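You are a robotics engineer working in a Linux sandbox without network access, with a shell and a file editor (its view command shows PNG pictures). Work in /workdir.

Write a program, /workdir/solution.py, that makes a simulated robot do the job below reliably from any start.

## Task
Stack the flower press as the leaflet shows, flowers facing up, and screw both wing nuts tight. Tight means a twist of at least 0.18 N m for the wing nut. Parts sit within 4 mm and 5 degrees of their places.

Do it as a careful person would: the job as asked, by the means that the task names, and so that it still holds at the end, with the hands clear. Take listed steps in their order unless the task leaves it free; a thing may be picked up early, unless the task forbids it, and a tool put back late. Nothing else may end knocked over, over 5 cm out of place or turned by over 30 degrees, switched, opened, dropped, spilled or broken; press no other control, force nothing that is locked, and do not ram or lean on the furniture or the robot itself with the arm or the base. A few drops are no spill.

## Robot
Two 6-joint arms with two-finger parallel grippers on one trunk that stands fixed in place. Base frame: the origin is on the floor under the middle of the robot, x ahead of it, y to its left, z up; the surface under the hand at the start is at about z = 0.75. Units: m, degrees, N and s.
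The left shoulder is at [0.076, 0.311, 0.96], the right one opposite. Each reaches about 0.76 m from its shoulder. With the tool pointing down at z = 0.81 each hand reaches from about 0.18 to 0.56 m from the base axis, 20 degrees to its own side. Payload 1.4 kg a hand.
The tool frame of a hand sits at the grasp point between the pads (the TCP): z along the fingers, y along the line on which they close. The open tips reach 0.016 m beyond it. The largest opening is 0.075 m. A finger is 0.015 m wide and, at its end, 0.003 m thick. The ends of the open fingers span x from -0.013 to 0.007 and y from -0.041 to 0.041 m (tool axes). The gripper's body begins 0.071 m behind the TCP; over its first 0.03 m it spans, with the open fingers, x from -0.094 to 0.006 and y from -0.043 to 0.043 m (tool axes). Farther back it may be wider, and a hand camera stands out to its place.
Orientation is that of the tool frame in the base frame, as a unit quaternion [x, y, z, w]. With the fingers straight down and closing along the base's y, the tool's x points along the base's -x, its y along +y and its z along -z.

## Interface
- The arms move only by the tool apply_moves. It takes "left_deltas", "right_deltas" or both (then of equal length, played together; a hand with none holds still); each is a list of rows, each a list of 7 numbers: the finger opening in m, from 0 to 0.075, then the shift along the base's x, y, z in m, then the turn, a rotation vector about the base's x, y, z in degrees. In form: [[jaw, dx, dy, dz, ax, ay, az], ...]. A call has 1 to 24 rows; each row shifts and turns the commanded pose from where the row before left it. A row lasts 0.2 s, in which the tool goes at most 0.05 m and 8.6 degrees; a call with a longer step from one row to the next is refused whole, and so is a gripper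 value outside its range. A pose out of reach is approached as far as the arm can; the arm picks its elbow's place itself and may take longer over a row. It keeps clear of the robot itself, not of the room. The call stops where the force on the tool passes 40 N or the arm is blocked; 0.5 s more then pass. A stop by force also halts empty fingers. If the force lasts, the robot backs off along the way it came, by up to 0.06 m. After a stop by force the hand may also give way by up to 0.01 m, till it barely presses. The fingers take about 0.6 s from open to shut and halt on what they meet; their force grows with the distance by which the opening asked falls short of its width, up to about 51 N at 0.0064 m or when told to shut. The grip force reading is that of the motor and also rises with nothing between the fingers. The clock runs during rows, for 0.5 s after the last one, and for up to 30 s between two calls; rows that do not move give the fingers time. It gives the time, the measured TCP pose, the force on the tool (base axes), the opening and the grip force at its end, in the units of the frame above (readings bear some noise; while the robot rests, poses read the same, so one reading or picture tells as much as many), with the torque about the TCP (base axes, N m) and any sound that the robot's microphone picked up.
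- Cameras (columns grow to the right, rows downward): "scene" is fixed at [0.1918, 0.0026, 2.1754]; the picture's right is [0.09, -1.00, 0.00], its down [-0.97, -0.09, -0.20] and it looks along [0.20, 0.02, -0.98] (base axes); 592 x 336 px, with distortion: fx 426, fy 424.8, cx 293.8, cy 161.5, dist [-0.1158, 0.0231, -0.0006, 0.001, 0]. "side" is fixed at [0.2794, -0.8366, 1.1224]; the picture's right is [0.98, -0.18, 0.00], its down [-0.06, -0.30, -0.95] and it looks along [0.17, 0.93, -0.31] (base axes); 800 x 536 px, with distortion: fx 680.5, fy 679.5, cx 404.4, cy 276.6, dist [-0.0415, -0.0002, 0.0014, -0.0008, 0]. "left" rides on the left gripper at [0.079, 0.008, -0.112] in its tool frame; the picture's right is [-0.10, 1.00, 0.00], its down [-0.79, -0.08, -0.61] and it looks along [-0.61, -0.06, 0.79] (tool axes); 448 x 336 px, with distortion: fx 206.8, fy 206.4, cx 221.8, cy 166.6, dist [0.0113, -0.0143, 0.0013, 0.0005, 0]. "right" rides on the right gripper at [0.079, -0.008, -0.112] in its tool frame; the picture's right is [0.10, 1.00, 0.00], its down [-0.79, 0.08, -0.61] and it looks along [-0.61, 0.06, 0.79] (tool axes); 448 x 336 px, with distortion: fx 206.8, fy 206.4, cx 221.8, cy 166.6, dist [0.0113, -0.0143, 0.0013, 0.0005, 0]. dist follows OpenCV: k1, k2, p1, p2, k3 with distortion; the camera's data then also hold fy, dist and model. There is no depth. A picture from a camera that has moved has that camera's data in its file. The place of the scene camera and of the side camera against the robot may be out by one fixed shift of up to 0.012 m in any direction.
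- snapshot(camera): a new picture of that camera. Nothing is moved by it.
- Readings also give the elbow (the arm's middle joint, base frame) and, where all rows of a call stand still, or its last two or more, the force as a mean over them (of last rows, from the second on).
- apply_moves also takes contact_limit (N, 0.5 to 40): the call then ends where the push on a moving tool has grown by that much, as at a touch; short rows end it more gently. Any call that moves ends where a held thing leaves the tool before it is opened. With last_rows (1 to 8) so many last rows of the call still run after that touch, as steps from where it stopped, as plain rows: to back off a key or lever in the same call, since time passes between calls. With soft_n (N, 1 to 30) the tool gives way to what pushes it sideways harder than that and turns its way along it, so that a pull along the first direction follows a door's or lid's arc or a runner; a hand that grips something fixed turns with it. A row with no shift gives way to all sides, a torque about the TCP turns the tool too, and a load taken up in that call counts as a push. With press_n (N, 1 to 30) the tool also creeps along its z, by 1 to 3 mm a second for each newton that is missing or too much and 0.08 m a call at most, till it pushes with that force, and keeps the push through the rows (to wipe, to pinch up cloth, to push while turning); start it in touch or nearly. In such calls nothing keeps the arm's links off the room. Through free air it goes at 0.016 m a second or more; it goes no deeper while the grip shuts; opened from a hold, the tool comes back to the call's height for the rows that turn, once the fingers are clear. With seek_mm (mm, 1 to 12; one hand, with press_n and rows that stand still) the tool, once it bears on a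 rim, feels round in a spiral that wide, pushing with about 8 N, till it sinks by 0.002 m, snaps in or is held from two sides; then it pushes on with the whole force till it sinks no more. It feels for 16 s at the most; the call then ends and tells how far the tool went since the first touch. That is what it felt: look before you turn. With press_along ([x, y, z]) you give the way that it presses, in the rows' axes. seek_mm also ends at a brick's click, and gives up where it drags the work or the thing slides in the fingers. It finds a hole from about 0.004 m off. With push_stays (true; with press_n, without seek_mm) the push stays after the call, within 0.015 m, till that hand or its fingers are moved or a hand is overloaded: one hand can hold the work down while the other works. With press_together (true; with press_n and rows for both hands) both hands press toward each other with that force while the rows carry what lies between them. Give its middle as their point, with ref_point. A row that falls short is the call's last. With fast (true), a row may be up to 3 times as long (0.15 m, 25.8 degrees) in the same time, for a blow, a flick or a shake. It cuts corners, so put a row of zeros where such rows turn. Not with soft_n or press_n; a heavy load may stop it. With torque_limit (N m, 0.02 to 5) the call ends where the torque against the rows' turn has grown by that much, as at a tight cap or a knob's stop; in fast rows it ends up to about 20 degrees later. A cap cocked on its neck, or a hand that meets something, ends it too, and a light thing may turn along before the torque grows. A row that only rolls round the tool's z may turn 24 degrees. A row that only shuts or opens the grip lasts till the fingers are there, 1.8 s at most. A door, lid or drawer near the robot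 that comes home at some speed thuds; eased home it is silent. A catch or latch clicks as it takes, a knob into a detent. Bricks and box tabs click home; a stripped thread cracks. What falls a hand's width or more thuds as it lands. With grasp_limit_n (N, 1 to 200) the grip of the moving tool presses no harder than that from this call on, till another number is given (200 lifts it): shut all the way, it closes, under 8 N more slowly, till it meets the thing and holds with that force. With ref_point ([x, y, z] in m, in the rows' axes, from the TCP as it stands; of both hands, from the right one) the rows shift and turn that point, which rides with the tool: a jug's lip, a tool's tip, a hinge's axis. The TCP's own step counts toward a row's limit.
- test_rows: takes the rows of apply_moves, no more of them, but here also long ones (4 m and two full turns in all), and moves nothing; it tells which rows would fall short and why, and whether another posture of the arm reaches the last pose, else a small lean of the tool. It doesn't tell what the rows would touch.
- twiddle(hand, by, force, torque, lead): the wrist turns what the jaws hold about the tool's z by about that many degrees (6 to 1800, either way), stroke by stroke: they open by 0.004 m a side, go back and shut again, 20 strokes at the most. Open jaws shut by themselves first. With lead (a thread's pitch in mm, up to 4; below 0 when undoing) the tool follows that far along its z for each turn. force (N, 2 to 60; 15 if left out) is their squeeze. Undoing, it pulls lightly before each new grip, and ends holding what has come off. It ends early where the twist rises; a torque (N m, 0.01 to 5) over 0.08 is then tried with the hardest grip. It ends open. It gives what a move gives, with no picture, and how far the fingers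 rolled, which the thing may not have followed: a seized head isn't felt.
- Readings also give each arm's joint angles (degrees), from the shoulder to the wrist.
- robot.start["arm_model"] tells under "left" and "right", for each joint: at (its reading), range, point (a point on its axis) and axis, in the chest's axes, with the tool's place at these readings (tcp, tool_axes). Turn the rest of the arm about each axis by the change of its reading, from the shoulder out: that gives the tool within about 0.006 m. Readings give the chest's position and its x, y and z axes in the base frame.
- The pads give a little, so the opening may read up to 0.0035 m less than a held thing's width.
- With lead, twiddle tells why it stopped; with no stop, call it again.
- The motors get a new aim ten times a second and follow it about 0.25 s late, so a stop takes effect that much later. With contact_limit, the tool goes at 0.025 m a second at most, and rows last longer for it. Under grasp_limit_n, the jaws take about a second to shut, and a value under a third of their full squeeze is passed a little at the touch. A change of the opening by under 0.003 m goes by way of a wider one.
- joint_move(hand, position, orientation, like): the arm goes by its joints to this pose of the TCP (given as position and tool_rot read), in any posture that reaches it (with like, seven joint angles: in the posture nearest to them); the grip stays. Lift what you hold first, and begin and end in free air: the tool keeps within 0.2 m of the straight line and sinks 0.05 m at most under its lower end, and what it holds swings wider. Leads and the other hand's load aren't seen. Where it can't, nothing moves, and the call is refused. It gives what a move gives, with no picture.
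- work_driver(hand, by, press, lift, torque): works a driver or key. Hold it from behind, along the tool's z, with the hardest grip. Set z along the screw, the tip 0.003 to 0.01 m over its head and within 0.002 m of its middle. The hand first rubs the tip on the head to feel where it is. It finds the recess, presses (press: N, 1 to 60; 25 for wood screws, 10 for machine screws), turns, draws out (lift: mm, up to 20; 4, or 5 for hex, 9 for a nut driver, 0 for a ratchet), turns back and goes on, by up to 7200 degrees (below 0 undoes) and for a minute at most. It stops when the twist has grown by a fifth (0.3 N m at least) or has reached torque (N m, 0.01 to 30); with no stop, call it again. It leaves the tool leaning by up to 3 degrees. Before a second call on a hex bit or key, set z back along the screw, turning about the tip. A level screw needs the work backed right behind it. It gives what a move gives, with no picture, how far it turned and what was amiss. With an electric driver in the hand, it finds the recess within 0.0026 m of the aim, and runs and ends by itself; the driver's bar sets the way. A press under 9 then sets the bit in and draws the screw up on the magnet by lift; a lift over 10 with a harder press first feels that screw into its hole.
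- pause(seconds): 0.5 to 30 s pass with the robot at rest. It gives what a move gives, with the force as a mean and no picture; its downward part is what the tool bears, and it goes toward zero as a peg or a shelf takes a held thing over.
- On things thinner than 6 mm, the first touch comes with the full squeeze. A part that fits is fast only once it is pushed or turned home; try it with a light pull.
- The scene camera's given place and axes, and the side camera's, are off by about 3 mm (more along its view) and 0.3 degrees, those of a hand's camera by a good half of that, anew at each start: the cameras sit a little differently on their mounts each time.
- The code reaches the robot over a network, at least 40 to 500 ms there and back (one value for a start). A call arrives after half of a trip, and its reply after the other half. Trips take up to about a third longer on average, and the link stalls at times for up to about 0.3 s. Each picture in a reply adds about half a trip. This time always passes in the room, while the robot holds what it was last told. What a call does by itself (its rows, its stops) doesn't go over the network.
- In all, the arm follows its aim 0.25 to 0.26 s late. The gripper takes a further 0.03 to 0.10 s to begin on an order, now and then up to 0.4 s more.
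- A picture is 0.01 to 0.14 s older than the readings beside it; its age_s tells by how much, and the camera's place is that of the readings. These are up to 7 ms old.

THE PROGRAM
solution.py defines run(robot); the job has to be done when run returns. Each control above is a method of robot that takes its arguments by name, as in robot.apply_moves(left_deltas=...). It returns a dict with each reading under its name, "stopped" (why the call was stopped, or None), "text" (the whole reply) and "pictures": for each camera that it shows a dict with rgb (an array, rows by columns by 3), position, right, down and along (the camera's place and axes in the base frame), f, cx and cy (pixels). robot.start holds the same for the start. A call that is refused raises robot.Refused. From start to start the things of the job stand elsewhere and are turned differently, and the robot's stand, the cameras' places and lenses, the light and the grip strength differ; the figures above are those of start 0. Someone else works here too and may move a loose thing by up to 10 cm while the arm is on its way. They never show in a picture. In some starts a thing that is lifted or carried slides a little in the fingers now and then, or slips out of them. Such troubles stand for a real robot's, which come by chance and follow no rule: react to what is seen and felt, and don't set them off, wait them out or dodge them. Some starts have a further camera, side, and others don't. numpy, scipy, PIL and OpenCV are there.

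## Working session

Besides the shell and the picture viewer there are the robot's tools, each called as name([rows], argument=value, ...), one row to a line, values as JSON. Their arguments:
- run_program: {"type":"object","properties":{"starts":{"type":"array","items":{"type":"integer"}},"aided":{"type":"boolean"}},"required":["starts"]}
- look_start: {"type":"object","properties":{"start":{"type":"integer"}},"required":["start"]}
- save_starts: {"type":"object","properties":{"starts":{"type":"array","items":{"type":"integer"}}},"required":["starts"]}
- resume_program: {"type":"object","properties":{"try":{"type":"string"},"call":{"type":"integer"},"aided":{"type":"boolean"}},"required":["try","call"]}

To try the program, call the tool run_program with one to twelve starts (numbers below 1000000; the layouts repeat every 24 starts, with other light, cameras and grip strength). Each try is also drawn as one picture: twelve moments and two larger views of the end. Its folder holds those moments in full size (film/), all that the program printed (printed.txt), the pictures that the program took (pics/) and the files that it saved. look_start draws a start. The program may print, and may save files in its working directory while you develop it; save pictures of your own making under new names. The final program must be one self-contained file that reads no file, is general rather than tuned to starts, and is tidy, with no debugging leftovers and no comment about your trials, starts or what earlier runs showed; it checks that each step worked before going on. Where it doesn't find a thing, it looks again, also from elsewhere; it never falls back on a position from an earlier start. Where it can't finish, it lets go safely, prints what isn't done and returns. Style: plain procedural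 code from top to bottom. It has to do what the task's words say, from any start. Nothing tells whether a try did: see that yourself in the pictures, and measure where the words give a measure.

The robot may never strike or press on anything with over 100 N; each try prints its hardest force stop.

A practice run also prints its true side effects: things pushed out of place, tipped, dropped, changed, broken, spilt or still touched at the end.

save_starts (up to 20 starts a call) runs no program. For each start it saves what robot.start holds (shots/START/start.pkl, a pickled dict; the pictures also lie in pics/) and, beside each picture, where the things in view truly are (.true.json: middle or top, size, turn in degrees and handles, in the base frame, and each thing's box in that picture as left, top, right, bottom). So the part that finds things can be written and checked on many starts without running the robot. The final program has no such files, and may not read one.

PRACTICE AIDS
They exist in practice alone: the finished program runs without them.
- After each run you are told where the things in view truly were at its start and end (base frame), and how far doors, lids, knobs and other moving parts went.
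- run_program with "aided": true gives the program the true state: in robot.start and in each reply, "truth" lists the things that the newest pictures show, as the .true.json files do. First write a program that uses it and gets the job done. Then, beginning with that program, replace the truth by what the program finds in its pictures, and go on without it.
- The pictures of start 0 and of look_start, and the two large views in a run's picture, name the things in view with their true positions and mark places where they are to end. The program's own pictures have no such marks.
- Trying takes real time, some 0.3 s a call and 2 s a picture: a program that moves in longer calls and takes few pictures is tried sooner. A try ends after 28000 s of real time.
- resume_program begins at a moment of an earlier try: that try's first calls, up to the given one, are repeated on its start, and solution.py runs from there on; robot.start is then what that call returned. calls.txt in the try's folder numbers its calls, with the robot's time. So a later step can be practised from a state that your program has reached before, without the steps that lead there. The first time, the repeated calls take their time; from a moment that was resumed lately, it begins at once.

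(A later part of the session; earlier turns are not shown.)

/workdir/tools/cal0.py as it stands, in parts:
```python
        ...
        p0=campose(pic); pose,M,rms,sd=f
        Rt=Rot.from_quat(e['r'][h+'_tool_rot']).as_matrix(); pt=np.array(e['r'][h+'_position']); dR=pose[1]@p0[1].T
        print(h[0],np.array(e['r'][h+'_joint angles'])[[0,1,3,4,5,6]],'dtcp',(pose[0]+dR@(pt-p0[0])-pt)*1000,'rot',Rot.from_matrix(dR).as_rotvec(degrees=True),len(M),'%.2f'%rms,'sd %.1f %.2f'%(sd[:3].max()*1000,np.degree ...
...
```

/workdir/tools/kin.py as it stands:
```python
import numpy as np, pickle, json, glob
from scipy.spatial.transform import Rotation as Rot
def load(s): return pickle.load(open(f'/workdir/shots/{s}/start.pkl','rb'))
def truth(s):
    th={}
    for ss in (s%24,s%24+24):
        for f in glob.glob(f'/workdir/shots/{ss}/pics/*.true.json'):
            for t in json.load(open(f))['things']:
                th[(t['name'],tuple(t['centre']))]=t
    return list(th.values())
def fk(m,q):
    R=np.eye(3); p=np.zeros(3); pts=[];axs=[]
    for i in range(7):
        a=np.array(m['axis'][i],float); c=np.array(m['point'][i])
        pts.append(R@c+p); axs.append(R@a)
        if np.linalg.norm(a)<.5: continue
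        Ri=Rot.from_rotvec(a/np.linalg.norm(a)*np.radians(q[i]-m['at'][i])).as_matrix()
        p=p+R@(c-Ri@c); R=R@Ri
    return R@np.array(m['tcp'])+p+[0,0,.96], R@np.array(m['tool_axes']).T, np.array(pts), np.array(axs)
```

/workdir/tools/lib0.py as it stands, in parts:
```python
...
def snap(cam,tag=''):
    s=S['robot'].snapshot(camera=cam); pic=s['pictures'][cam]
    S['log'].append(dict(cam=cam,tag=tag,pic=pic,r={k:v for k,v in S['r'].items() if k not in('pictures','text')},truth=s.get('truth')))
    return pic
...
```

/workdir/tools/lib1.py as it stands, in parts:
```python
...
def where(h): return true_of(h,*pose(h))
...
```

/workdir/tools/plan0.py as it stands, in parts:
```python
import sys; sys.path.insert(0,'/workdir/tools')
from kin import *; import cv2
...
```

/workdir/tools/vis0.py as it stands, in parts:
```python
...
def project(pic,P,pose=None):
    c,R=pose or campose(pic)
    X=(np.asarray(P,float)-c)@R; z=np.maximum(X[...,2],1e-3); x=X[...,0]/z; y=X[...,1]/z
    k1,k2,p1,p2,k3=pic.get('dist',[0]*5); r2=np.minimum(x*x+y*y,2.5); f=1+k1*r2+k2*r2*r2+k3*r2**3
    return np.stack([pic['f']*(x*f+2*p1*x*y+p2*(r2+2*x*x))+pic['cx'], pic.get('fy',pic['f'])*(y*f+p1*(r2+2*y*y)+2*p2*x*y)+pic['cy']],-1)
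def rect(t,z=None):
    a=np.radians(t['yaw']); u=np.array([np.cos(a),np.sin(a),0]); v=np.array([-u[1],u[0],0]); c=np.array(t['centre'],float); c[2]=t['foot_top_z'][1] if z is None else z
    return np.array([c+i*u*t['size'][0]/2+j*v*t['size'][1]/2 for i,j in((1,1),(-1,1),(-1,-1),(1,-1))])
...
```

View /workdir/view/a.png

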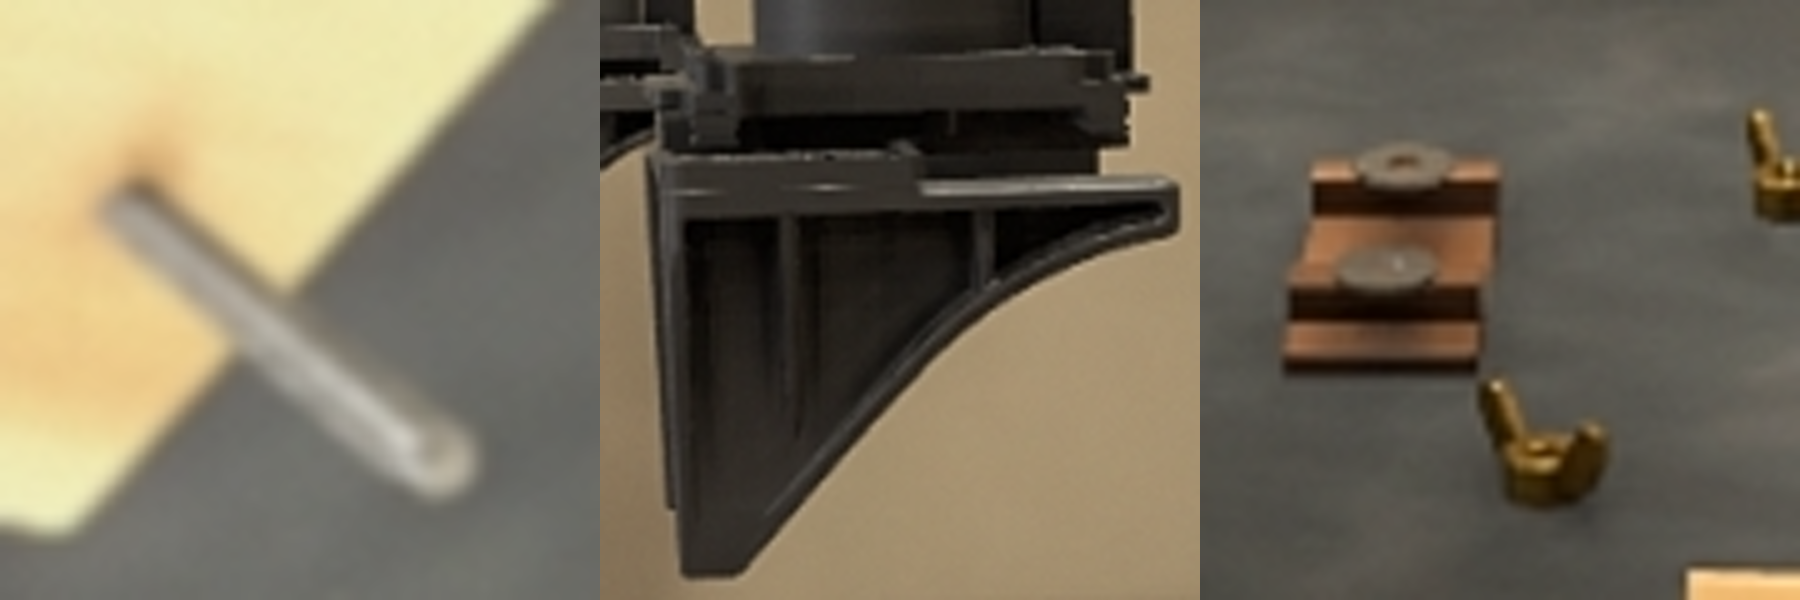

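```bash
cd /workdir; cat > /tmp/o.py <<'E'
import sys; sys.path.insert(0,'/workdir/tools')
from kin import *; from vis0 import *
ims=[]
for s in range(24):
    d=load(s); pic=d['pictures']['scene']; r=.005
    X,Y=np.meshgrid(np.arange(1.05,-.1,-r),np.arange(.9,-.9,-r),indexing='ij')
    uv=project(pic,np.stack([X,Y,X*0+.75],-1)).astype(np.float32); im=cv2.remap(pic['rgb'],uv[...,0],uv[...,1],1)[...,::-1].copy()
    P=lambda p:(int((.9-p[1])/r),int((1.05-p[0])/r))
    for y in(.5,.6,0,-.5): cv2.line(im,P((1.05,y)),P((-.1,y)),(0,255,0))
    cv2.line(im,P((.25,.9)),P((.25,-.9)),(0,255,0))
    for ss in(s,s+24):
      if ss<40:
        for h in('left','right'): cv2.circle(im,P(load(ss)[h+'_position']),3,(0,0,255),-1)
    cv2.putText(im,str(s),(3,18),0,.6,(0,255,255),2); ims.append(im)
ims.append(ims[0]*0)
cv2.imwrite('/workdir/view/a.png',np.vstack([np.hstack(ims[i:i+5]) for i in range(0,25,5)]))
print(np.array([load(s)['left_position']+load(s)['right_position'] for s in range(40)]).round(2).T.tolist())
E
python3 /tmp/o.py
```

```text
[[0.26, 0.3, 0.33, 0.24, 0.34, 0.26, 0.32, 0.31, 0.25, 0.26, 0.31, 0.32, 0.24, 0.27, 0.31, 0.32, 0.34, 0.26, 0.31, 0.3, 0.22, 0.29, 0.21, 0.32, 0.3, 0.22, 0.3, 0.32, 0.29, 0.28, 0.3, 0.32, 0.25, 0.26, 0.31, 0.27, 0.33, 0.31, 0.28, 0.28], [0.47, 0.26, 0.21, 0.31, 0.21, 0.08, 0.23, 0.13, 0.48, 0.09, 0.31, 0.09, 0.49, 0.45, 0.12, 0.09, 0.27, 0.07, 0.24, 0.14, 0.51, 0.16, 0.51, 0.29, 0.14, 0.51, 0.14, 0.35, 0.16, 0.44, 0.15, 0.1, 0.48, 0.07, 0.24, 0.05, 0.22, 0.12, 0.44, 0.44], [0.97, 1.02, 0.99, 0.97, 0.97, 1.01, 1.03, 1.01, 1.01, 1.0, 0.97, 0.97, 1.02, 0.97, 0.97, 0.97, 1.0, 0.97, 1.03, 1.0, 0.97, 1.03, 1.0, 0.99, 0.97, 0.99, 0.97, 0.97, 1.03, 0.97, 1.03, 0.97, 0.97, 0.97, 1.03, 0.97, 1.0, 1.0, 0.97, 1.0], [0.31, 0.29, 0.27, 0.27, 0.32, 0.34, 0.32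, 0.25, 0.27, 0.31, 0.3, 0.32, 0.32, 0.31, 0.3, 0.24, 0.3, 0.3, 0.27, 0.26, 0.27, 0.27, 0.3, 0.3, 0.26, 0.27, 0.27, 0.27, 0.27, 0.37, 0.32, 0.25, 0.27, 0.3, 0.3, 0.34, 0.31, 0.25, 0.3, 0.25], [-0.12, -0.41, -0.07, 0.02, -0.09, -0.21, -0.09, -0.48, -0.45, -0.13, -0.39, -0.22, -0.11, -0.13, -0.14, -0.49, -0.4, -0.15, -0.01, -0.08, -0.03, -0.05, -0.4, -0.39, -0.46, -0.07, -0.06, 0.01, -0.45, -0.2, -0.11, -0.48, -0.45, -0.14, -0.39, -0.2, -0.12, -0.48, -0.14, -0.49], [0.99, 0.97, 0.97, 0.99, 0.97, 0.97, 0.97, 0.97, 1.0, 0.97, 0.97, 0.97, 0.99, 0.99, 0.97, 0.97, 0.97, 0.97, 0.97, 1.01, 1.0, 0.97, 0.97, 1.0, 0.97, 1.0, 1.01, 0.97, 0.97, 0.97, 0.97, 0.97, 0.97, 0.97, 0.97, 0.97, 0.99, 1.0, 0.97, 0.97]]
```

View /workdir/view/a.png

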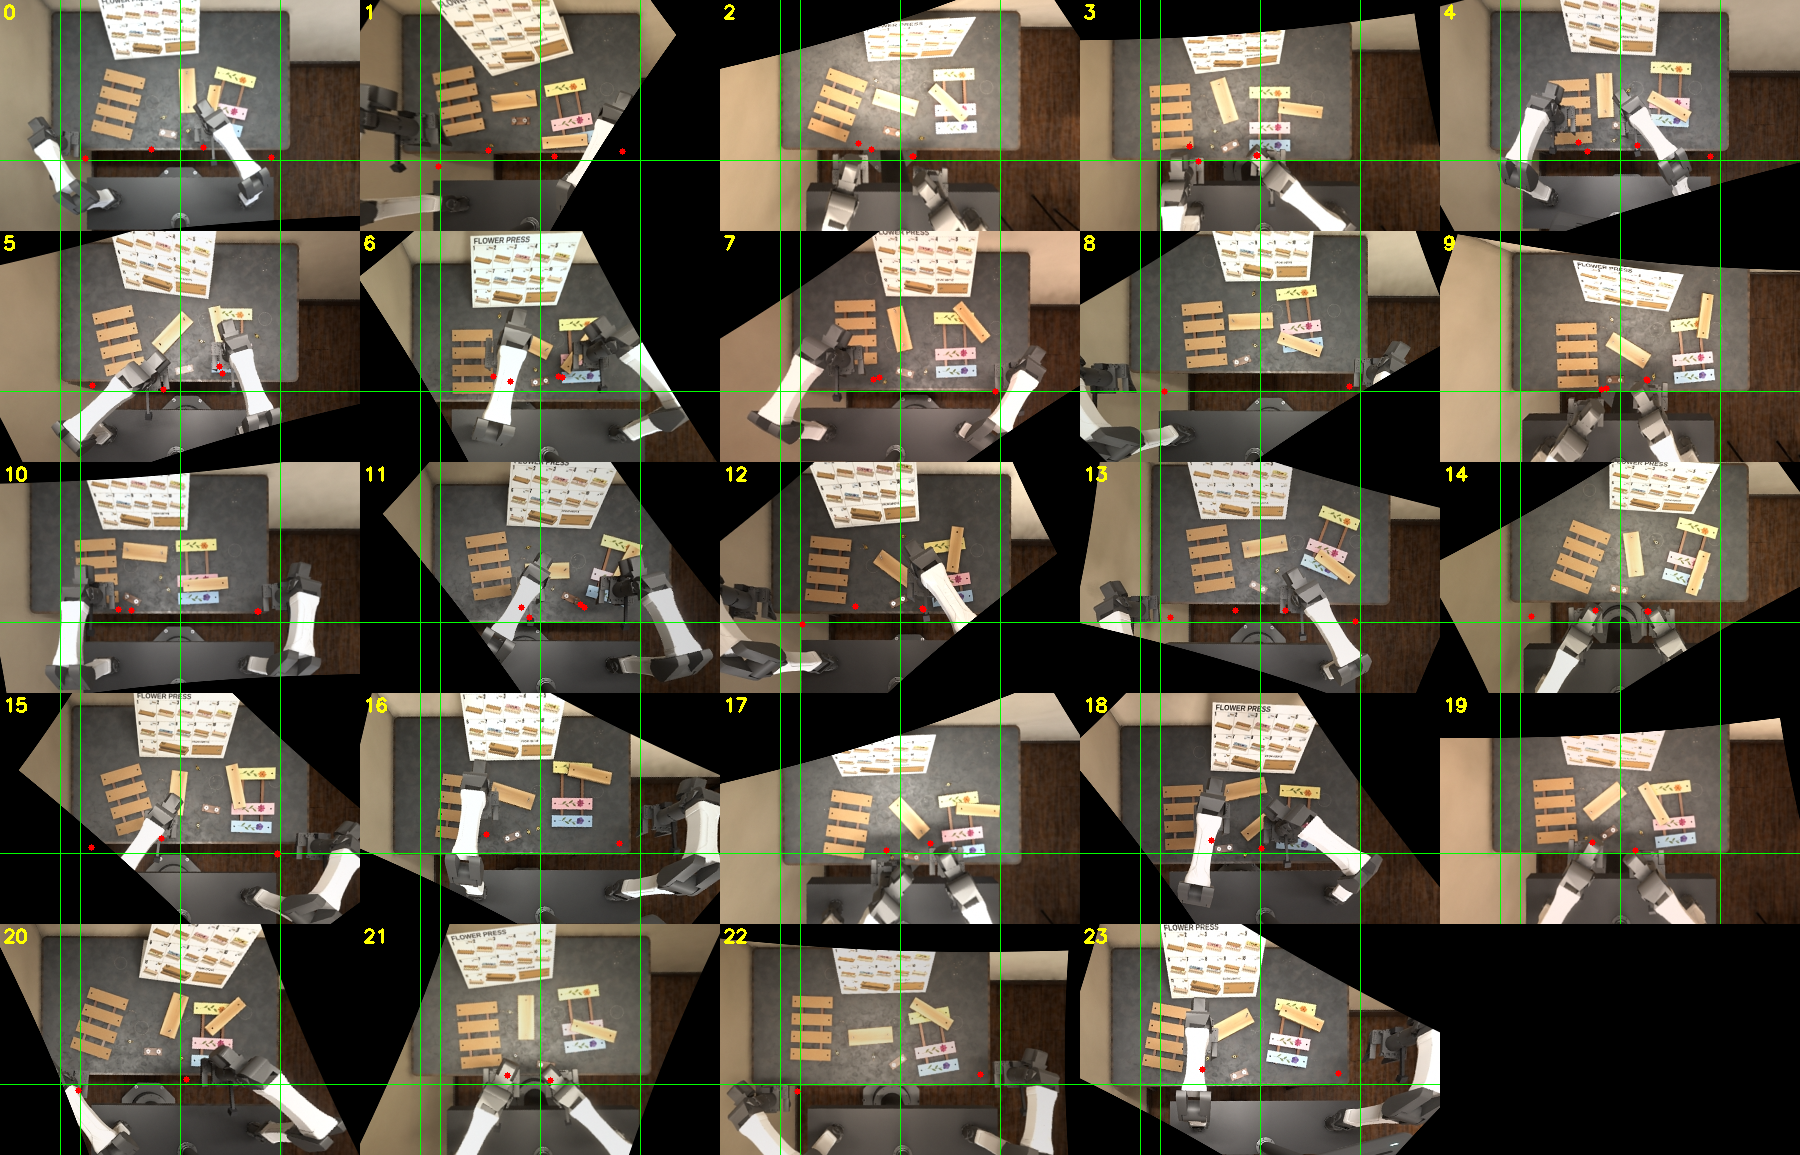

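```bash
cd /workdir; cat > /tmp/c.py <<'E'
import sys; sys.path.insert(0,'/workdir/tools')
from kin import *; from vis0 import *
from scipy.ndimage import map_coordinates
for s in range(0,40):
    d=load(s); pic=d['pictures']['scene']; T=json.load(open(f'/workdir/shots/{s}/pics/000_scene.true.json'))['things']; o={}
    for t in T:
        k=t['name'].split()[0] if 'blotter' in t['name'] else t['name'].split()[-1]
        if k not in('base','board','spacer','pink','yellow','blue'): continue
        P=rect(t,.765); u,v=np.meshgrid(np.linspace(.1,.9,15),np.linspace(.25,.75,5)); Q=P[0]+(P[1]-P[0])*u[...,None]+(P[3]-P[0])*v[...,None]
        uv=project(pic,Q).reshape(-1,2).round().astype(int); c=pic['rgb'][uv[:,1].clip(0,335),uv[:,0].clip(0,591)]; c=c[c.max(1)>100]
        if len(c)>30: o[k]=np.median(c,0).astype(int)
    X,Y=np.meshgrid(np.linspace(.35,.7,30),np.linspace(-.4,.45,60)); uv=project(pic,np.stack([X,Y,X*0+.75],-1)).reshape(-1,2).astype(int); c=pic['rgb'][uv[:,1].clip(0,335),uv[:,0].clip(0,591)]
    o['table']=np.median(c[np.argsort(c.max(1))[:900]],0).astype(int)
    if s%2==0 or s in(17,19,25): print('%2d'%s,' | '.join('%3d %3d %3d'%tuple(o[k]) if k in o else ' '*11 for k in('table','base','board','spacer','pink','yellow','blue')))
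E
python3 /tmp/c.py
```

```text
 0 113 113 110 | 254 222 167 | 193 192 152 | 225 182 128 | 227 204 185 | 255 254 187 | 247 254 254
 2 158 143 128 | 255 255 222 | 255 255 209 | 255 227 155 | 255 255 239 | 255 255 245 | 255 255 254
 4 107 102  99 | 251 211 157 | 251 214 161 | 235 185 133 | 253 220 176 | 252 244 177 | 216 226 231
 6  80  78  72 | 185 162 127 | 164 127  82 | 197 153  99 | 168 128  96 | 243 243 158 | 154 176 185
 8 102  99  92 | 243 201 139 | 251 218 159 | 218 170 113 | 254 227 222 | 255 254 171 | 249 223 170
10  88  86  84 | 223 179 127 | 226 184 134 | 192 149 101 | 232 191 156 | 240 228 152 | 176 203 225
12  68  63  57 | 183 134  85 | 190 141  87 | 151 108  68 | 241 229 211 | 200 155  96 | 253 241 224
14 107  99  87 | 247 227 173 | 254 216 147 | 228 177 115 | 255 232 190 | 255 254 181 | 235 231 194
16  78  76  72 | 209 165 113 | 203 157  97 | 160 128  99 | 237 186 183 | 212 177 110 | 168 192 209
17 129 123 116 | 255 238 181 | 255 231 162 | 254 205 143 | 255 216 213 | 255 255 214 | 164 167 186
18  69  65  61 | 189 142  92 | 163 120  83 | 161 117  76 | 254 250 249 | 224 196 115 | 139 151 161
19 114 102  93 | 255 213 161 | 255 214 160 | 230 167 109 | 254 208 195 | 255 231 167 | 191 204 212
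20  91  87  82 | 227 177 120 | 228 178 116 | 191 146  97 | 248 207 203 | 245 218 141 |            
22 103  93  83 | 220 199 152 | 214 177 122 | 196 145  93 | 216 195 188 | 215 194 133 | 192 204 209
24 114 113 108 | 242 222 168 | 243 216 154 | 228 186 130 | 243 228 205 | 244 250 191 | 222 230 214
25  99  95  85 | 254 213 138 | 252 202 124 | 229 179 115 | 255 255 248 | 255 255 210 | 253 205 128
26 114 106 100 | 241 221 174 | 240 217 162 | 219 169 113 | 240 217 183 | 240 242 180 | 214 233 241
28  98  91  85 | 242 188 127 | 249 209 157 | 223 169 115 | 248 204 168 | 251 238 159 | 201 205 196
30 104 102  94 | 246 244 230 | 179 143  95 | 234 188 127 | 180 148 109 | 246 247 205 | 174 200 210
32 120 105  87 | 255 205 131 | 255 224 150 | 238 170 101 | 255 227 204 | 254 254 158 | 254 229 162
34 109 107 103 | 253 216 167 | 254 226 168 | 232 183 129 | 254 223 165 | 255 255 203 | 222 246 254
36  88  86  81 | 163 159 138 | 235 188 122 | 206 162 109 |             | 240 219 146 |            
38 114 114 108 | 229 229 180 | 227 221 166 | 227 198 142 | 229 234 211 | 229 245 215 | 168 169 161
```

```bash
mkdir -p /workdir/src && cd /workdir && cat > src/10_core.py <<'E'
"""Stack the flower press, put on the washers and tighten the wing nuts.

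Lengths are in metres and angles in degrees, unless a name says otherwise. A pose is a
4 x 4 matrix. The pose of a part is that of the middle of its top face, x along its length.
"""
import itertools

import cv2
import numpy as np
from scipy.spatial.transform import Rotation

SIDE = {'left': 1, 'right': -1}
TABLE = 0.75
REST_TOP = TABLE + 0.012
BOLT_X = 0.085
BOLT_HEIGHT = 0.040
HOLE_RADIUS = 0.004
BLOTTERS = ('pink', 'yellow', 'blue')
LEAFLET_ORDER = ('spacer', 'pink', 'spacer', 'yellow', 'spacer', 'blue', 'spacer', 'board')
SIZE = {'base': (0.22, 0.08, 0.015), 'board': (0.22, 0.058, 0.012), 'spacer': (0.2, 0.056, 0.003),
        **{colour: (0.2, 0.056, 0.002) for colour in BLOTTERS}}

UPPER_ARM, FOREARM, ELBOW_STRAIGHT = 0.264, 0.25224, np.radians(13.76)
WRIST_TO_TCP = np.array([0.044, 0.0, 0.1663])
OPEN = 0.075

state = {}


class Trouble(Exception):
    """A step did not work out."""


# ---------------------------------------------------------------- geometry

def shift(x=0.0, y=0.0, z=0.0):
    pose = np.eye(4)
    pose[:3, 3] = x, y, z
    return pose


def spin(axis, radians):
    pose = np.eye(4)
    i, j = (axis + 1) % 3, (axis + 2) % 3
    pose[i, i] = pose[j, j] = np.cos(radians)
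    pose[j, i] = np.sin(radians)
    pose[i, j] = -pose[j, i]
    return pose


def turn(degrees):
    return spin(2, np.radians(degrees))


def twist(motion):
    """The pose for a shift and a rotation vector in radians."""
    pose = shift(*motion[:3])
    pose[:3, :3] = Rotation.from_rotvec(motion[3:]).as_matrix()
    return pose


def untwist(pose):
    return np.r_[pose[:3, 3], Rotation.from_matrix(pose[:3, :3]).as_rotvec()]


def spread(mm, degrees):
    """Standard deviations for a twist."""
    return np.r_[np.ones(3) * mm / 1000, np.radians(np.ones(3) * degrees)]


def inverse(pose):
    return np.linalg.inv(pose)


def apply(pose, points):
    return np.asarray(points) @ pose[:3, :3].T + pose[:3, 3]


def wrap(degrees, period=360):
    return (degrees + period / 2) % period - period / 2


def yaw_of(pose):
    return np.degrees(np.arctan2(-pose[0, 1], pose[1, 1]))


def level(pose, z):
    return shift(*pose[:2, 3], z) @ turn(yaw_of(pose))


def distance(a, b):
    """The horizontal distance between two poses."""
    return np.linalg.norm(a[:2, 3] - b[:2, 3])


def hang(heading, pitch=0.0, roll=0.0):
    """The tool pointing down, its camera behind; pitch leans the fingers ahead, roll to the left."""
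    return turn(heading) @ spin(0, np.radians(roll)) @ spin(1, np.radians(180 - pitch))


def corners(part, margin=0.0):
    length, width, thickness = SIZE[part['kind']]
    x, y = length / 2 + margin, width / 2 + margin
    top = [(x, y), (-x, y), (-x, -y), (x, -y)]
    return apply(part['at'], [(*point, z) for z in (0, -thickness) for point in top])


def depth_inside(part, points):
    """How far points lie inside the footprint of a part; below 0 outside."""
    local = apply(inverse(level(part['at'], 0)), points)[..., :2]
    beyond = np.abs(local) - np.array(SIZE[part['kind']][:2]) / 2
    return -np.linalg.norm(np.maximum(beyond, 0), axis=-1) - np.minimum(beyond.max(-1), 0)


def face_points(part, fraction=(1.0, 1.0), count=(21, 7)):
    x, y = (np.linspace(-0.5, 0.5, n) * f * s for n, f, s in zip(count, fraction, SIZE[part['kind']]))
    return apply(part['at'], [(i, j, 0) for i in x for j in y])


# ---------------------------------------------------------------- the arms' kinematics

def shoulder(hand):
    return np.array([0.06, 0.3 * SIDE[hand], 0.96])


def forward(hand, joints):
    azimuth, lift, elbow, wrist, sway, roll = joints
    return (shift(*shoulder(hand)) @ spin(2, azimuth) @ shift(x=0.02) @ spin(1, lift) @ shift(z=UPPER_ARM)
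            @ spin(1, elbow - ELBOW_STRAIGHT) @ shift(z=FOREARM) @ spin(1, wrist + ELBOW_STRAIGHT)
            @ shift(z=0.074) @ spin(0, -sway) @ spin(2, -roll) @ shift(*WRIST_TO_TCP))


def backward(hand, pose):
    """Joint angles in radians; out of reach the elbow comes out straight."""
    centre = apply(pose, -WRIST_TO_TCP) - shoulder(hand)
    azimuth = np.arctan2(centre[1], centre[0])
    local = spin(2, -azimuth) @ pose
    slope, sway = np.arctan2(local[0, 2], local[2, 2]) % (2 * np.pi), np.arcsin(local[1, 2])
    out = np.hypot(*centre[:2]) - 0.02 - 0.074 * np.sin(slope)
    up = centre[2] - 0.074 * np.cos(slope)
    cosine = (out ** 2 + up ** 2 - UPPER_ARM ** 2 - FOREARM ** 2) / (2 * UPPER_ARM * FOREARM)
    bend = np.arccos(np.clip(cosine, -1, 1))
    lift = np.arctan2(out, up) - np.arctan2(FOREARM * np.sin(bend), UPPER_ARM + FOREARM * np.cos(bend))
    rest = spin(0, sway) @ spin(1, -slope) @ local
    elbow = bend + ELBOW_STRAIGHT
    return np.array([azimuth, lift, elbow, slope - lift - elbow, sway, -np.arctan2(rest[1, 0], rest[0, 0])])


# An arm's errors: joint offsets, sag of four joints, a shift of the tool, and the camera's twist.
ERROR_SPREAD = np.r_[np.radians([1.5, 1.5, 2, 4, 3, 3]), np.radians([1, 1, 1, 1]), [0.005] * 3, spread(2.5, 0.25)]
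MIDDLE_JOINTS = np.radians([0, 10, 100, 70, 0, 0])


def joint_errors(joints, errors):
    lift, elbow, wrist, sway, roll = joints[1:]
    hand_lever = np.sin(lift + elbow + wrist)
    fore_lever = np.sin(lift + elbow - ELBOW_STRAIGHT) - 1 + 0.4 * hand_lever
    levers = [np.sin(lift) + 0.6 * fore_lever, fore_lever, hand_lever, np.sin(sway)]
    return errors[:6] + np.r_[0, errors[6:10] * levers, 0]


def arm_shift(hand, errors):
    bent = MIDDLE_JOINTS + joint_errors(MIDDLE_JOINTS, errors)
    return shift(*(forward(hand, MIDDLE_JOINTS) - forward(hand, bent))[:3, 3] + errors[10:13])


def true_pose(hand, reading, errors=None):
    errors = state['errors'][hand] if errors is None else errors
    joints = backward(hand, reading)
    bent = forward(hand, joints + joint_errors(joints, errors))
    return arm_shift(hand, errors) @ bent @ inverse(forward(hand, joints)) @ reading


def joints_for(hand, pose):
    """What the joints read when the tool truly is at this pose."""
    errors = state['errors'][hand]
    joints = backward(hand, inverse(state['shift'][hand]) @ pose)
    return joints - joint_errors(joints - joint_errors(joints, errors), errors)


def in_reach(hand, pose, bend=24):
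    joints = np.degrees(joints_for(hand, pose))
    return bool(np.all(joints > [-100, -60, 13.76 + bend, -83, -80, -112])
                and np.all(joints < [100, 110, 168, 83, 80, 112]))


def azimuth_of(hand, pose):
    x, y = pose[:2, 3] - shoulder(hand)[:2]
    return np.degrees(np.arctan2(y, x))


def radius_of(hand, pose):
    return np.linalg.norm(pose[:2, 3] - shoulder(hand)[:2])


# ---------------------------------------------------------------- moving

def reading_of(hand):
    pose = shift(*state['reply'][hand + '_position'])
    pose[:3, :3] = Rotation.from_quat(state['reply'][hand + '_tool_rot']).as_matrix()
    return pose


def tool_at(hand):
    return true_pose(hand, reading_of(hand))


def aim_of(hand):
    return true_pose(hand, state['command'][hand])


def width_of(hand):
    return state['reply'][hand + '_width']


def follow(hand, poses, **options):
    """Play true tool poses, one a row. Returns why the robot stopped early, or None."""
    commands = [state['command'][hand]] + [forward(hand, joints_for(hand, pose)) for pose in poses]
    rows = []
    for old, new in zip(commands, commands[1:]):
        step = np.r_[new[:3, 3] - old[:3, 3], np.degrees(untwist(new @ inverse(old))[3:])]
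        count = int(max(np.linalg.norm(step[:3]) / 0.048, np.linalg.norm(step[3:]) / 8.4)) + 1
        rows += [[state['jaw'][hand], *(step / count).tolist()]] * count
    state['command'][hand] = commands[-1]
    for first in range(0, len(rows), 24):
        state['reply'] = state['robot'].apply_moves(**{hand + '_deltas': rows[first:first + 24]}, **options)
        if state['reply']['stopped']:
            state['command'][hand] = reading_of(hand)
            break
    return state['reply']['stopped']


def to_polar(hand, pose):
    centre = apply(pose, -WRIST_TO_TCP) - shoulder(hand)
    azimuth, heading = np.degrees(np.arctan2(centre[1], centre[0])), yaw_of(pose)
    local = turn(-heading) @ pose
    pitch, roll = np.arctan2(local[0, 2], -local[0, 0]), np.arcsin(local[2, 1])
    return np.array([azimuth, np.hypot(*centre[:2]), pose[2, 3], wrap(heading - azimuth), *np.degrees([pitch, roll])])


def from_polar(hand, polar):
    azimuth, radius, z, heading, pitch, roll = polar
    pose = hang(azimuth + heading, pitch, roll)
    pose[:3, 3] = shoulder(hand) + turn(azimuth)[:3, 0] * radius + pose[:3, :3] @ WRIST_TO_TCP
    pose[2, 3] = z
    return pose


def eased(count):
    t = np.arange(1, count + 1) / count
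    return t ** 3 * (10 - 15 * t + 6 * t * t)


def path(hand, start, goal, speed=0.2, least=3):
    """A smooth way that swings the wrist round the shoulder, so that it stays in reach."""
    a, b = to_polar(hand, start), to_polar(hand, goal)
    swing = np.linalg.norm((b - a)[3:] + [b[0] - a[0], 0, 0])
    seconds = max(np.linalg.norm((goal - start)[:3, 3]) / speed, swing / (200 * speed)) * 1.9
    return [from_polar(hand, a + (b - a) * t) for t in eased(max(least, int(np.ceil(seconds / 0.2))))]


def move(hand, *goals, speed=0.2, jaw=None, settle=0):
    if jaw is not None:
        state['jaw'][hand] = jaw
    poses = [aim_of(hand)]
    for goal in goals:
        poses += path(hand, poses[-1], goal, speed)
    stopped = follow(hand, poses[1:] + poses[-1:] * settle)
    if stopped:
        raise Trouble(f'the {hand} arm was stopped: {stopped}')


def raised(pose, z):
    return shift(z=max(0.0, z - pose[2, 3])) @ pose


def travel(hand, goal, height=0.86, speed=0.2, jaw=None, settle=2):
    """Go up, across and down."""
    start = aim_of(hand)
    stops = [raised(pose, height) for pose in (start, goal) if pose[2, 3] < height - 0.005]
    move(hand, *stops, goal, speed=speed, jaw=jaw, settle=settle)


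def nudge(pose, goal, actual, gain=1.0):
    """Correct a pose by the way from actual to goal."""
    moved = twist(np.r_[0, 0, 0, gain * untwist(goal @ inverse(actual))[3:]]) @ pose
    moved[:3, 3] = pose[:3, 3] + gain * (goal - actual)[:3, 3]
    return moved


def trim(hand, goal, tolerance=0.001):
    """Work off what the soft joints leave of a move."""
    for _ in range(4):
        error = untwist(inverse(goal) @ tool_at(hand))
        if np.linalg.norm(error[:3]) < tolerance and np.linalg.norm(error[3:]) < np.radians(0.6):
            break
        move(hand, nudge(aim_of(hand), goal, tool_at(hand), 0.8))


def set_jaw(hand, opening, **options):
    state['jaw'][hand] = opening
    follow(hand, [aim_of(hand)], **options)
    return width_of(hand)


def park(hand):
    goal = from_polar(hand, (50 * SIDE[hand], 0.24, 0.99, -20 * SIDE[hand], 0, 0))
    if np.linalg.norm((goal - aim_of(hand))[:3, 3]) > 0.03:
        travel(hand, goal, jaw=OPEN, settle=0)


def begin(robot):
    state.update(robot=robot, reply=robot.start, scene_twist=np.zeros(6), stack=[],
                 errors={hand: np.zeros(len(ERROR_SPREAD)) for hand in SIDE},
                 shift={hand: np.eye(4) for hand in SIDE}, jaw={hand: OPEN for hand in SIDE})
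    state['command'] = {hand: reading_of(hand) for hand in SIDE}
    state['mount'] = {hand: inverse(reading_of(hand)) @ given_pose(robot.start['pictures'][hand]) for hand in SIDE}


E
cat > src/20_vision.py <<'E'
# ---------------------------------------------------------------- pictures

def given_pose(picture):
    pose = shift(*picture['position'])
    pose[:3, :3] = Rotation.from_matrix(np.array([picture[axis] for axis in ('right', 'down', 'along')]).T).as_matrix()
    return pose


def camera_on(hand, tool, errors=None):
    errors = state['errors'][hand] if errors is None else errors
    return tool @ state['mount'][hand] @ twist(errors[13:])


def project(view, points):
    local = apply(inverse(view['at']), points)
    depth = np.maximum(local[..., 2], 1e-3)
    x, y = local[..., 0] / depth, local[..., 1] / depth
    lens = view['lens']
    k1, k2, p1, p2, k3 = lens.get('dist', np.zeros(5))
    r2 = np.minimum(x * x + y * y, 2.5)
    radial = 1 + r2 * (k1 + r2 * (k2 + r2 * k3))
    u = x * radial + 2 * p1 * x * y + p2 * (r2 + 2 * x * x)
    v = y * radial + 2 * p2 * x * y + p1 * (r2 + 2 * y * y)
    return np.stack([lens['f'] * u + lens['cx'], lens.get('fy', lens['f']) * v + lens['cy']], -1)


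def sample(image, pixels, border=cv2.BORDER_REPLICATE):
    grid = np.clip(pixels, -999, 9999).astype(np.float32).reshape(len(pixels), -1, 2)
    return cv2.remap(image, grid, None, cv2.INTER_LINEAR, borderMode=border).reshape(pixels.shape[:-1] + image.shape[2:])


def seen(view, pixels):
    return sample(view['clear'], pixels, cv2.BORDER_CONSTANT) > 0.99


def without(view, *bodies, margin=3):
    """The view, less what these convex bodies (arrays of points) hide."""
    hidden = np.zeros(view['clear'].shape, np.uint8)
    for points in bodies:
        hull = cv2.convexHull(np.clip(project(view, points), -3000, 3000).round().astype(np.int32))
        cv2.fillPoly(hidden, [hull], 1)
        cv2.polylines(hidden, [hull], True, 1, max(1, 2 * margin - 1))
    return {**view, 'clear': view['clear'] * (1 - hidden)}


def gripper_bodies(opening):
    """The fingers and the gripper's body, as points in the tool frame."""
    finger = [(0.007, 0, 0.016), (-0.006, 0, 0.016), (0.007, 0.004, 0.016), (0.007, 0.014, -0.03),
              (0.007, 0.024, -0.06), (0.007, 0, -0.06), (-0.04, 0, -0.028), (-0.088, 0, -0.055)]
    body = [(x, y, z) for x in (0.008, -0.094) for y in (-0.045, 0.045) for z in (-0.056, -0.13)]
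    return [np.array(body)] + [(np.array(finger) + [0, opening / 2, 0]) * [1, side, 1] for side in (1, -1)]


def take_view(camera):
    picture = state['robot'].snapshot(camera=camera)['pictures'][camera]
    image = picture['rgb'].astype(np.float32)
    clear = np.zeros(image.shape[:2], np.float32)
    clear[2:-2, 2:-2] = 1
    view = {'camera': camera, 'image': image, 'clear': clear,
            'lens': {key: picture[key] for key in ('f', 'fy', 'cx', 'cy', 'dist') if key in picture}}
    if camera not in SIDE:
        return {**view, 'given': given_pose(picture), 'at': given_pose(picture) @ twist(state['scene_twist'])}
    reading = given_pose(picture) @ inverse(state['mount'][camera])
    tool = true_pose(camera, reading)
    view.update(reading=reading, tool=tool, at=camera_on(camera, tool))
    return without(view, *(apply(tool, body) for body in gripper_bodies(width_of(camera))), margin=5)


def from_above(view, frame, size, step):
    """The picture laid on the xy plane of a frame (rows along x), and where it is valid."""
    x, y = np.meshgrid(*(np.arange(-s / 2, s / 2 + step / 2, step) for s in size), indexing='ij')
    pixels = project(view, apply(frame, np.stack([x, y, 0 * x], -1)))
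    return sample(view['image'], pixels), seen(view, pixels)


# ---------------------------------------------------------------- fitting outlines

def outline(kind, step=0.005, holes=True):
    """Points round a part's top face, their outward normals, and the side (4: a hole) of each."""
    length, width, _ = SIZE[kind]
    rows = []
    for side, (nx, ny) in enumerate([(1, 0), (-1, 0), (0, 1), (0, -1)]):
        half = (width if nx else length) / 2 - 0.004
        for s in np.linspace(-half, half, int(2 * half / step * (1.5 if nx else 1)) + 1):
            rows.append((nx * length / 2 + abs(ny) * s, ny * width / 2 + abs(nx) * s, 0, nx, ny, 0, side))
    if holes and kind != 'base':
        for x, angle in itertools.product((BOLT_X, -BOLT_X), np.arange(12) * np.pi / 6):
            nx, ny = np.cos(angle), np.sin(angle)
            rows.append((x - nx * HOLE_RADIUS, -ny * HOLE_RADIUS, 0, nx, ny, 0, 4))
    rows = np.array(rows)
    return rows[:, :3], rows[:, 3:6], rows[:, 6].astype(int)


def contrast(inside, outside, any_colour):
    """How much an edge stands out; a face counts as brighter than its visible sides and the table."""
    step = inside - outside
    brighter = step.mean(-1)
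    return np.where(any_colour, np.maximum(brighter, 0.8 * np.sqrt((step ** 2).mean(-1))), brighter)


def measure_edges(view, pose, model, reach):
    """Look for each edge point up to reach pixels along its normal.

    Gives the pixels by which the edge lies outside the model (nan where there is none), their
    derivatives by a twist of the part, and which points are in view.
    """
    local, local_normals, sides = model
    points, normals = apply(pose, local), local_normals @ pose[:3, :3].T
    pixels = project(view, points)
    moves = np.stack([project(view, points + 1e-4 * axis) - pixels for axis in pose[:3, :3].T], -1) / 1e-4
    along = np.einsum('nij,nj->ni', moves, np.cross([0, 0, 1], local_normals))
    across = np.stack([along[:, 1], -along[:, 0]], -1) / (np.linalg.norm(along, axis=1, keepdims=True) + 1e-9)
    gradient = np.einsum('ni,nij->nj', across, moves)
    flip = np.sign((gradient * local_normals).sum(1, keepdims=True))
    across, gradient = across * flip, gradient * flip

    offsets = np.arange(-reach - 1.25, reach + 1.3, 0.5)
    image = cv2.GaussianBlur(view['image'], (0, 0), 0.5 + reach / 12)
    profile = sample(image, pixels[:, None] + across[:, None] * offsets[:, None])
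    side_hidden = (((view['at'][:3, 3] - points) * normals).sum(1) < 0) & (sides < 4)
    strength = contrast(profile[:, :-3], profile[:, 3:], side_hidden[:, None])
    middles = offsets[2:-2] - 0.25
    middles = np.r_[middles, middles[-1] + 0.5][:strength.shape[1] - 2] + 0.5
    before, here, after = strength[:, :-2], strength[:, 1:-1], strength[:, 2:]
    peaks = (here >= before) & (here > after) & (here > 5)
    merit = np.where(peaks, np.sqrt(np.clip(here, 0, 60)) * np.exp(-0.8 * (middles / reach) ** 2), 0)
    best = np.arange(len(local)), merit.argmax(1)
    found = middles[best[1]] + 0.25 * (before - after)[best] / np.minimum((before - 2 * here + after)[best], -1e-6)
    visible = seen(view, pixels) & seen(view, pixels + 2 * across) & seen(view, pixels - 2 * across)
    visible &= (sides < 4) | ((gradient * local_normals).sum(1) * HOLE_RADIUS > 2)
    usable = visible & (merit[best] > 0) & seen(view, pixels + across * np.clip(found, -reach, reach)[:, None])
    return np.where(usable, found, np.nan), np.c_[gradient, np.cross(local, gradient)], visible


def weights_for(misses, scale):
    return np.where(np.isnan(misses), 0, 1 / (1 + (np.nan_to_num(misses) / scale) ** 2) ** 2)


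def refine(view, part, freedom, reaches=(6, 4, 2.5, 2.5, 2), model=None):
    """Fit a part's pose to the edges in a view. Its 'fit' is the share of the outline that agrees."""
    model = outline(part['kind']) if model is None else model
    pose = part['at']
    for reach in reaches:
        misses, slopes, visible = measure_edges(view, pose, model, reach)
        step = np.zeros(6)
        for scale in (reach, reach / 2, reach / 3):
            weighted = slopes.T * weights_for(misses - slopes @ step, scale)
            pull = untwist(inverse(part['at']) @ pose) / freedom ** 2
            stiffness = weighted @ slopes + np.diag(freedom ** -2.0)
            step = np.linalg.solve(stiffness, weighted @ np.nan_to_num(misses) - pull)
        pose = pose @ twist(step)
    agree = np.abs(np.nan_to_num(misses - slopes @ step, nan=9)) < 1
    sides = [agree[visible & (model[2] == side)] for side in range(5)]
    return {**part, 'at': pose, 'fit': agree.sum() / max(visible.sum(), 20), 'doubt': np.sqrt(np.diag(inverse(stiffness))),
            'sides': np.array([s.mean() if len(s) > 3 else np.nan for s in sides])}


def search(view, parts, pivot, freedom, any_colour=False):
    """The twist about a pivot that lays the outlines of the parts best on the picture."""
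    points, normals = [], []
    for part in parts:
        local, local_normals, _ = outline(part['kind'], 0.012, holes=False)
        pose = inverse(pivot) @ part['at']
        points.append(apply(pose, local))
        normals.append(local_normals @ pose[:3, :3].T)
    points, normals = np.concatenate(points), np.concatenate(normals)
    image = cv2.GaussianBlur(view['image'], (0, 0), 1.2)
    dice = np.random.default_rng(0)
    mean, deviation = np.zeros(6), np.diag(freedom)
    for gap in np.linspace(0.007, 0.002, 10):
        tries = mean + dice.standard_normal((400, 6)) @ deviation
        turns = Rotation.from_rotvec(tries[:, 3:]).as_matrix().transpose(0, 2, 1)
        pixels = [project(view, apply(pivot, (points + side * gap * normals) @ turns + tries[:, None, :3]))
                  for side in (-1, 1)]
        inside, outside = (sample(image, p) for p in pixels)
        evidence = np.clip(contrast(inside, outside, any_colour) / 40, -0.5, 1) * (inside.max(-1) > 90)
        scores = np.where(seen(view, pixels[0]) & seen(view, pixels[1]), evidence, 0.4).sum(1)
        elite = tries[np.argsort(((tries / freedom) ** 2).sum(1) * 0.5 - scores)[:25]]
        mean = elite.mean(0)
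        deviation = np.linalg.cholesky(0.85 * np.cov(elite.T) + 0.15 * deviation.T @ deviation).T
    return pivot @ twist(mean) @ inverse(pivot)


# ---------------------------------------------------------------- the whole table

MAP_MIDDLE, MAP_SIZE, MAP_STEP = (0.55, 0.0), (0.8, 1.5), 0.002


def map_pixels(points):
    """Column and row on the map of the table."""
    return ((np.asarray(points)[..., :2] - MAP_MIDDLE + np.array(MAP_SIZE) / 2) / MAP_STEP)[..., ::-1]


def table_map(view, z):
    return from_above(view, shift(*MAP_MIDDLE, z), MAP_SIZE, MAP_STEP)


def rectangles(image, bright, shapes):
    """Candidates (score, kind, pose) for bright rectangles on the map."""
    side = max(image.shape[:2]) + 40
    layers = np.dstack([cv2.GaussianBlur(image, (0, 0), 0.7), bright])
    candidates = []
    for angle in range(0, 180, 3):
        to_map = cv2.getRotationMatrix2D((side / 2, side / 2), angle, 1)
        to_map[:, 2] += map_pixels(MAP_MIDDLE) - side / 2
        turned = cv2.warpAffine(layers, to_map, (side, side), flags=cv2.INTER_LINEAR | cv2.WARP_INVERSE_MAP)
        colour, lit = turned[..., :3], np.ascontiguousarray(turned[..., 3])
        edges = []
        for axis in (0, 1):
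            step = cv2.Sobel(colour, -1, axis, 1 - axis, ksize=1)
            edges.append(np.minimum(np.sqrt(cv2.transform(step * step, np.ones((1, 3)))) / 50, 1))
        for kind in shapes:
            length, width = (int(round(s / MAP_STEP / 2)) for s in SIZE[kind][:2])
            ends, flanks = cv2.blur(edges[0], (2 * width - 3, 1)), cv2.blur(edges[1], (1, 2 * length - 3))
            score = np.sqrt(np.maximum(np.roll(flanks, width, 1) * np.roll(flanks, -width, 1), 0)) * 0.6
            score += (np.roll(ends, length, 0) + np.roll(ends, -length, 0)) * 0.2
            score *= cv2.blur(lit, (2 * width - 5, 2 * length - 5)) ** 3
            for row, column in np.argwhere((score > 0.5) & (score == cv2.dilate(score, np.ones((15, 15)))))[:40]:
                x, y = (to_map @ [column, row, 1])[::-1] * MAP_STEP + MAP_MIDDLE - np.array(MAP_SIZE) / 2
                candidates.append((score[row, column], kind, shift(x, y, REST_TOP + 0.003) @ turn(angle)))
    return sorted(candidates, key=lambda candidate: -candidate[0])


E
cat > /tmp/t.py <<'E'
import sys,time; sys.path.insert(0,'/workdir/tools')
import kin
exec(open('/workdir/src/10_core.py').read()+open('/workdir/src/20_vision.py').read())
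class R: pass
r=R(); r.start=kin.load(10); r.snapshot=lambda camera:r.start
begin(r)
for h in SIDE:
    j=backward(h,reading_of(h)); print(np.degrees(j).round(1),r.start[h+'_joint angles'],np.abs(forward(h,j)-reading_of(h)).max())
    T=shift(.4,.1,.8)@hang(30,20,8); print(to_polar(h,T),np.abs(from_polar(h,to_polar(h,T))-T).max())
    state['errors'][h]=ERROR_SPREAD*np.random.randn(19); state['shift'][h]=arm_shift(h,state['errors'][h])
    print(np.abs(true_pose(h,forward(h,joints_for(h,T)))-T).max(), state['mount'][h].round(3))
print(hang(0).round(2), hang(0,20,0)[:3,2], hang(0,0,20)[:3,2])
import pickle
ims=[]
for run,idx in(('009',2),('007',3),('007',16),('004',3)):
    L=pickle.load(open(f'/workdir/runs/{run}_start10/log.pkl','rb')); e=L[idx]; h=e['cam']
    begin(r); state['reply']=e['r']; r.snapshot=lambda camera:{'pictures':{camera:e['pic']}}
    v=take_view(h); im=cv2.resize(v['image'].astype(np.uint8),None,fx=2,fy=2); m=cv2.resize(v['clear'],None,fx=2,fy=2)>.5
    im=(255*(im/255.)**.6).astype(np.uint8); im[cv2.Canny(m.astype(np.uint8)*255,50,100)>0]=(255,0,0); ims.append(im)
cv2.imwrite('/workdir/view/a.png',np.vstack([np.hstack(ims[:2]),np.hstack(ims[2:])])[...,::-1])
E
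python3 /tmp/t.py
```

```text
[  0.9   6.7 100.1  74.4   0.3  -1.3] [-0.8, 6.7, 0.0, 100.1, 74.4, 90.3, -1.3] 3.5735303605122226e-16
[-34.01314102   0.40833286   0.8         64.01314102  20.
   8.        ] 2.7755575615628914e-16
1.4530505216825418e-06 [[-0.096 -0.787 -0.61   0.078]
 [ 0.995 -0.077 -0.059  0.008]
 [-0.001 -0.613  0.79  -0.113]
 [ 0.     0.     0.     1.   ]]
[-17.    6.3 101.1  73.   -0.6  17. ] [-17.0, 6.4, 0.0, 101.1, 73.0, 90.5, -17.0] 3.3306690738754696e-16
[ 47.67014656   0.50263143   0.8        -17.67014656  20.
   8.        ] 1.1102230246251565e-16
1.738699194231419e-05 [[ 0.098 -0.787 -0.609  0.08 ]
 [ 0.995  0.077  0.061 -0.009]
 [-0.001 -0.612  0.791 -0.113]
 [ 0.     0.     0.     1.   ]]
[[-1.  0.  0.  0.]
 [ 0.  1.  0.  0.]
 [-0.  0. -1.  0.]
 [ 0.  0.  0.  1.]] [ 0.34202014  0.         -0.93969262] [ 1.22464680e-16  3.42020143e-01 -9.39692621e-01]
```

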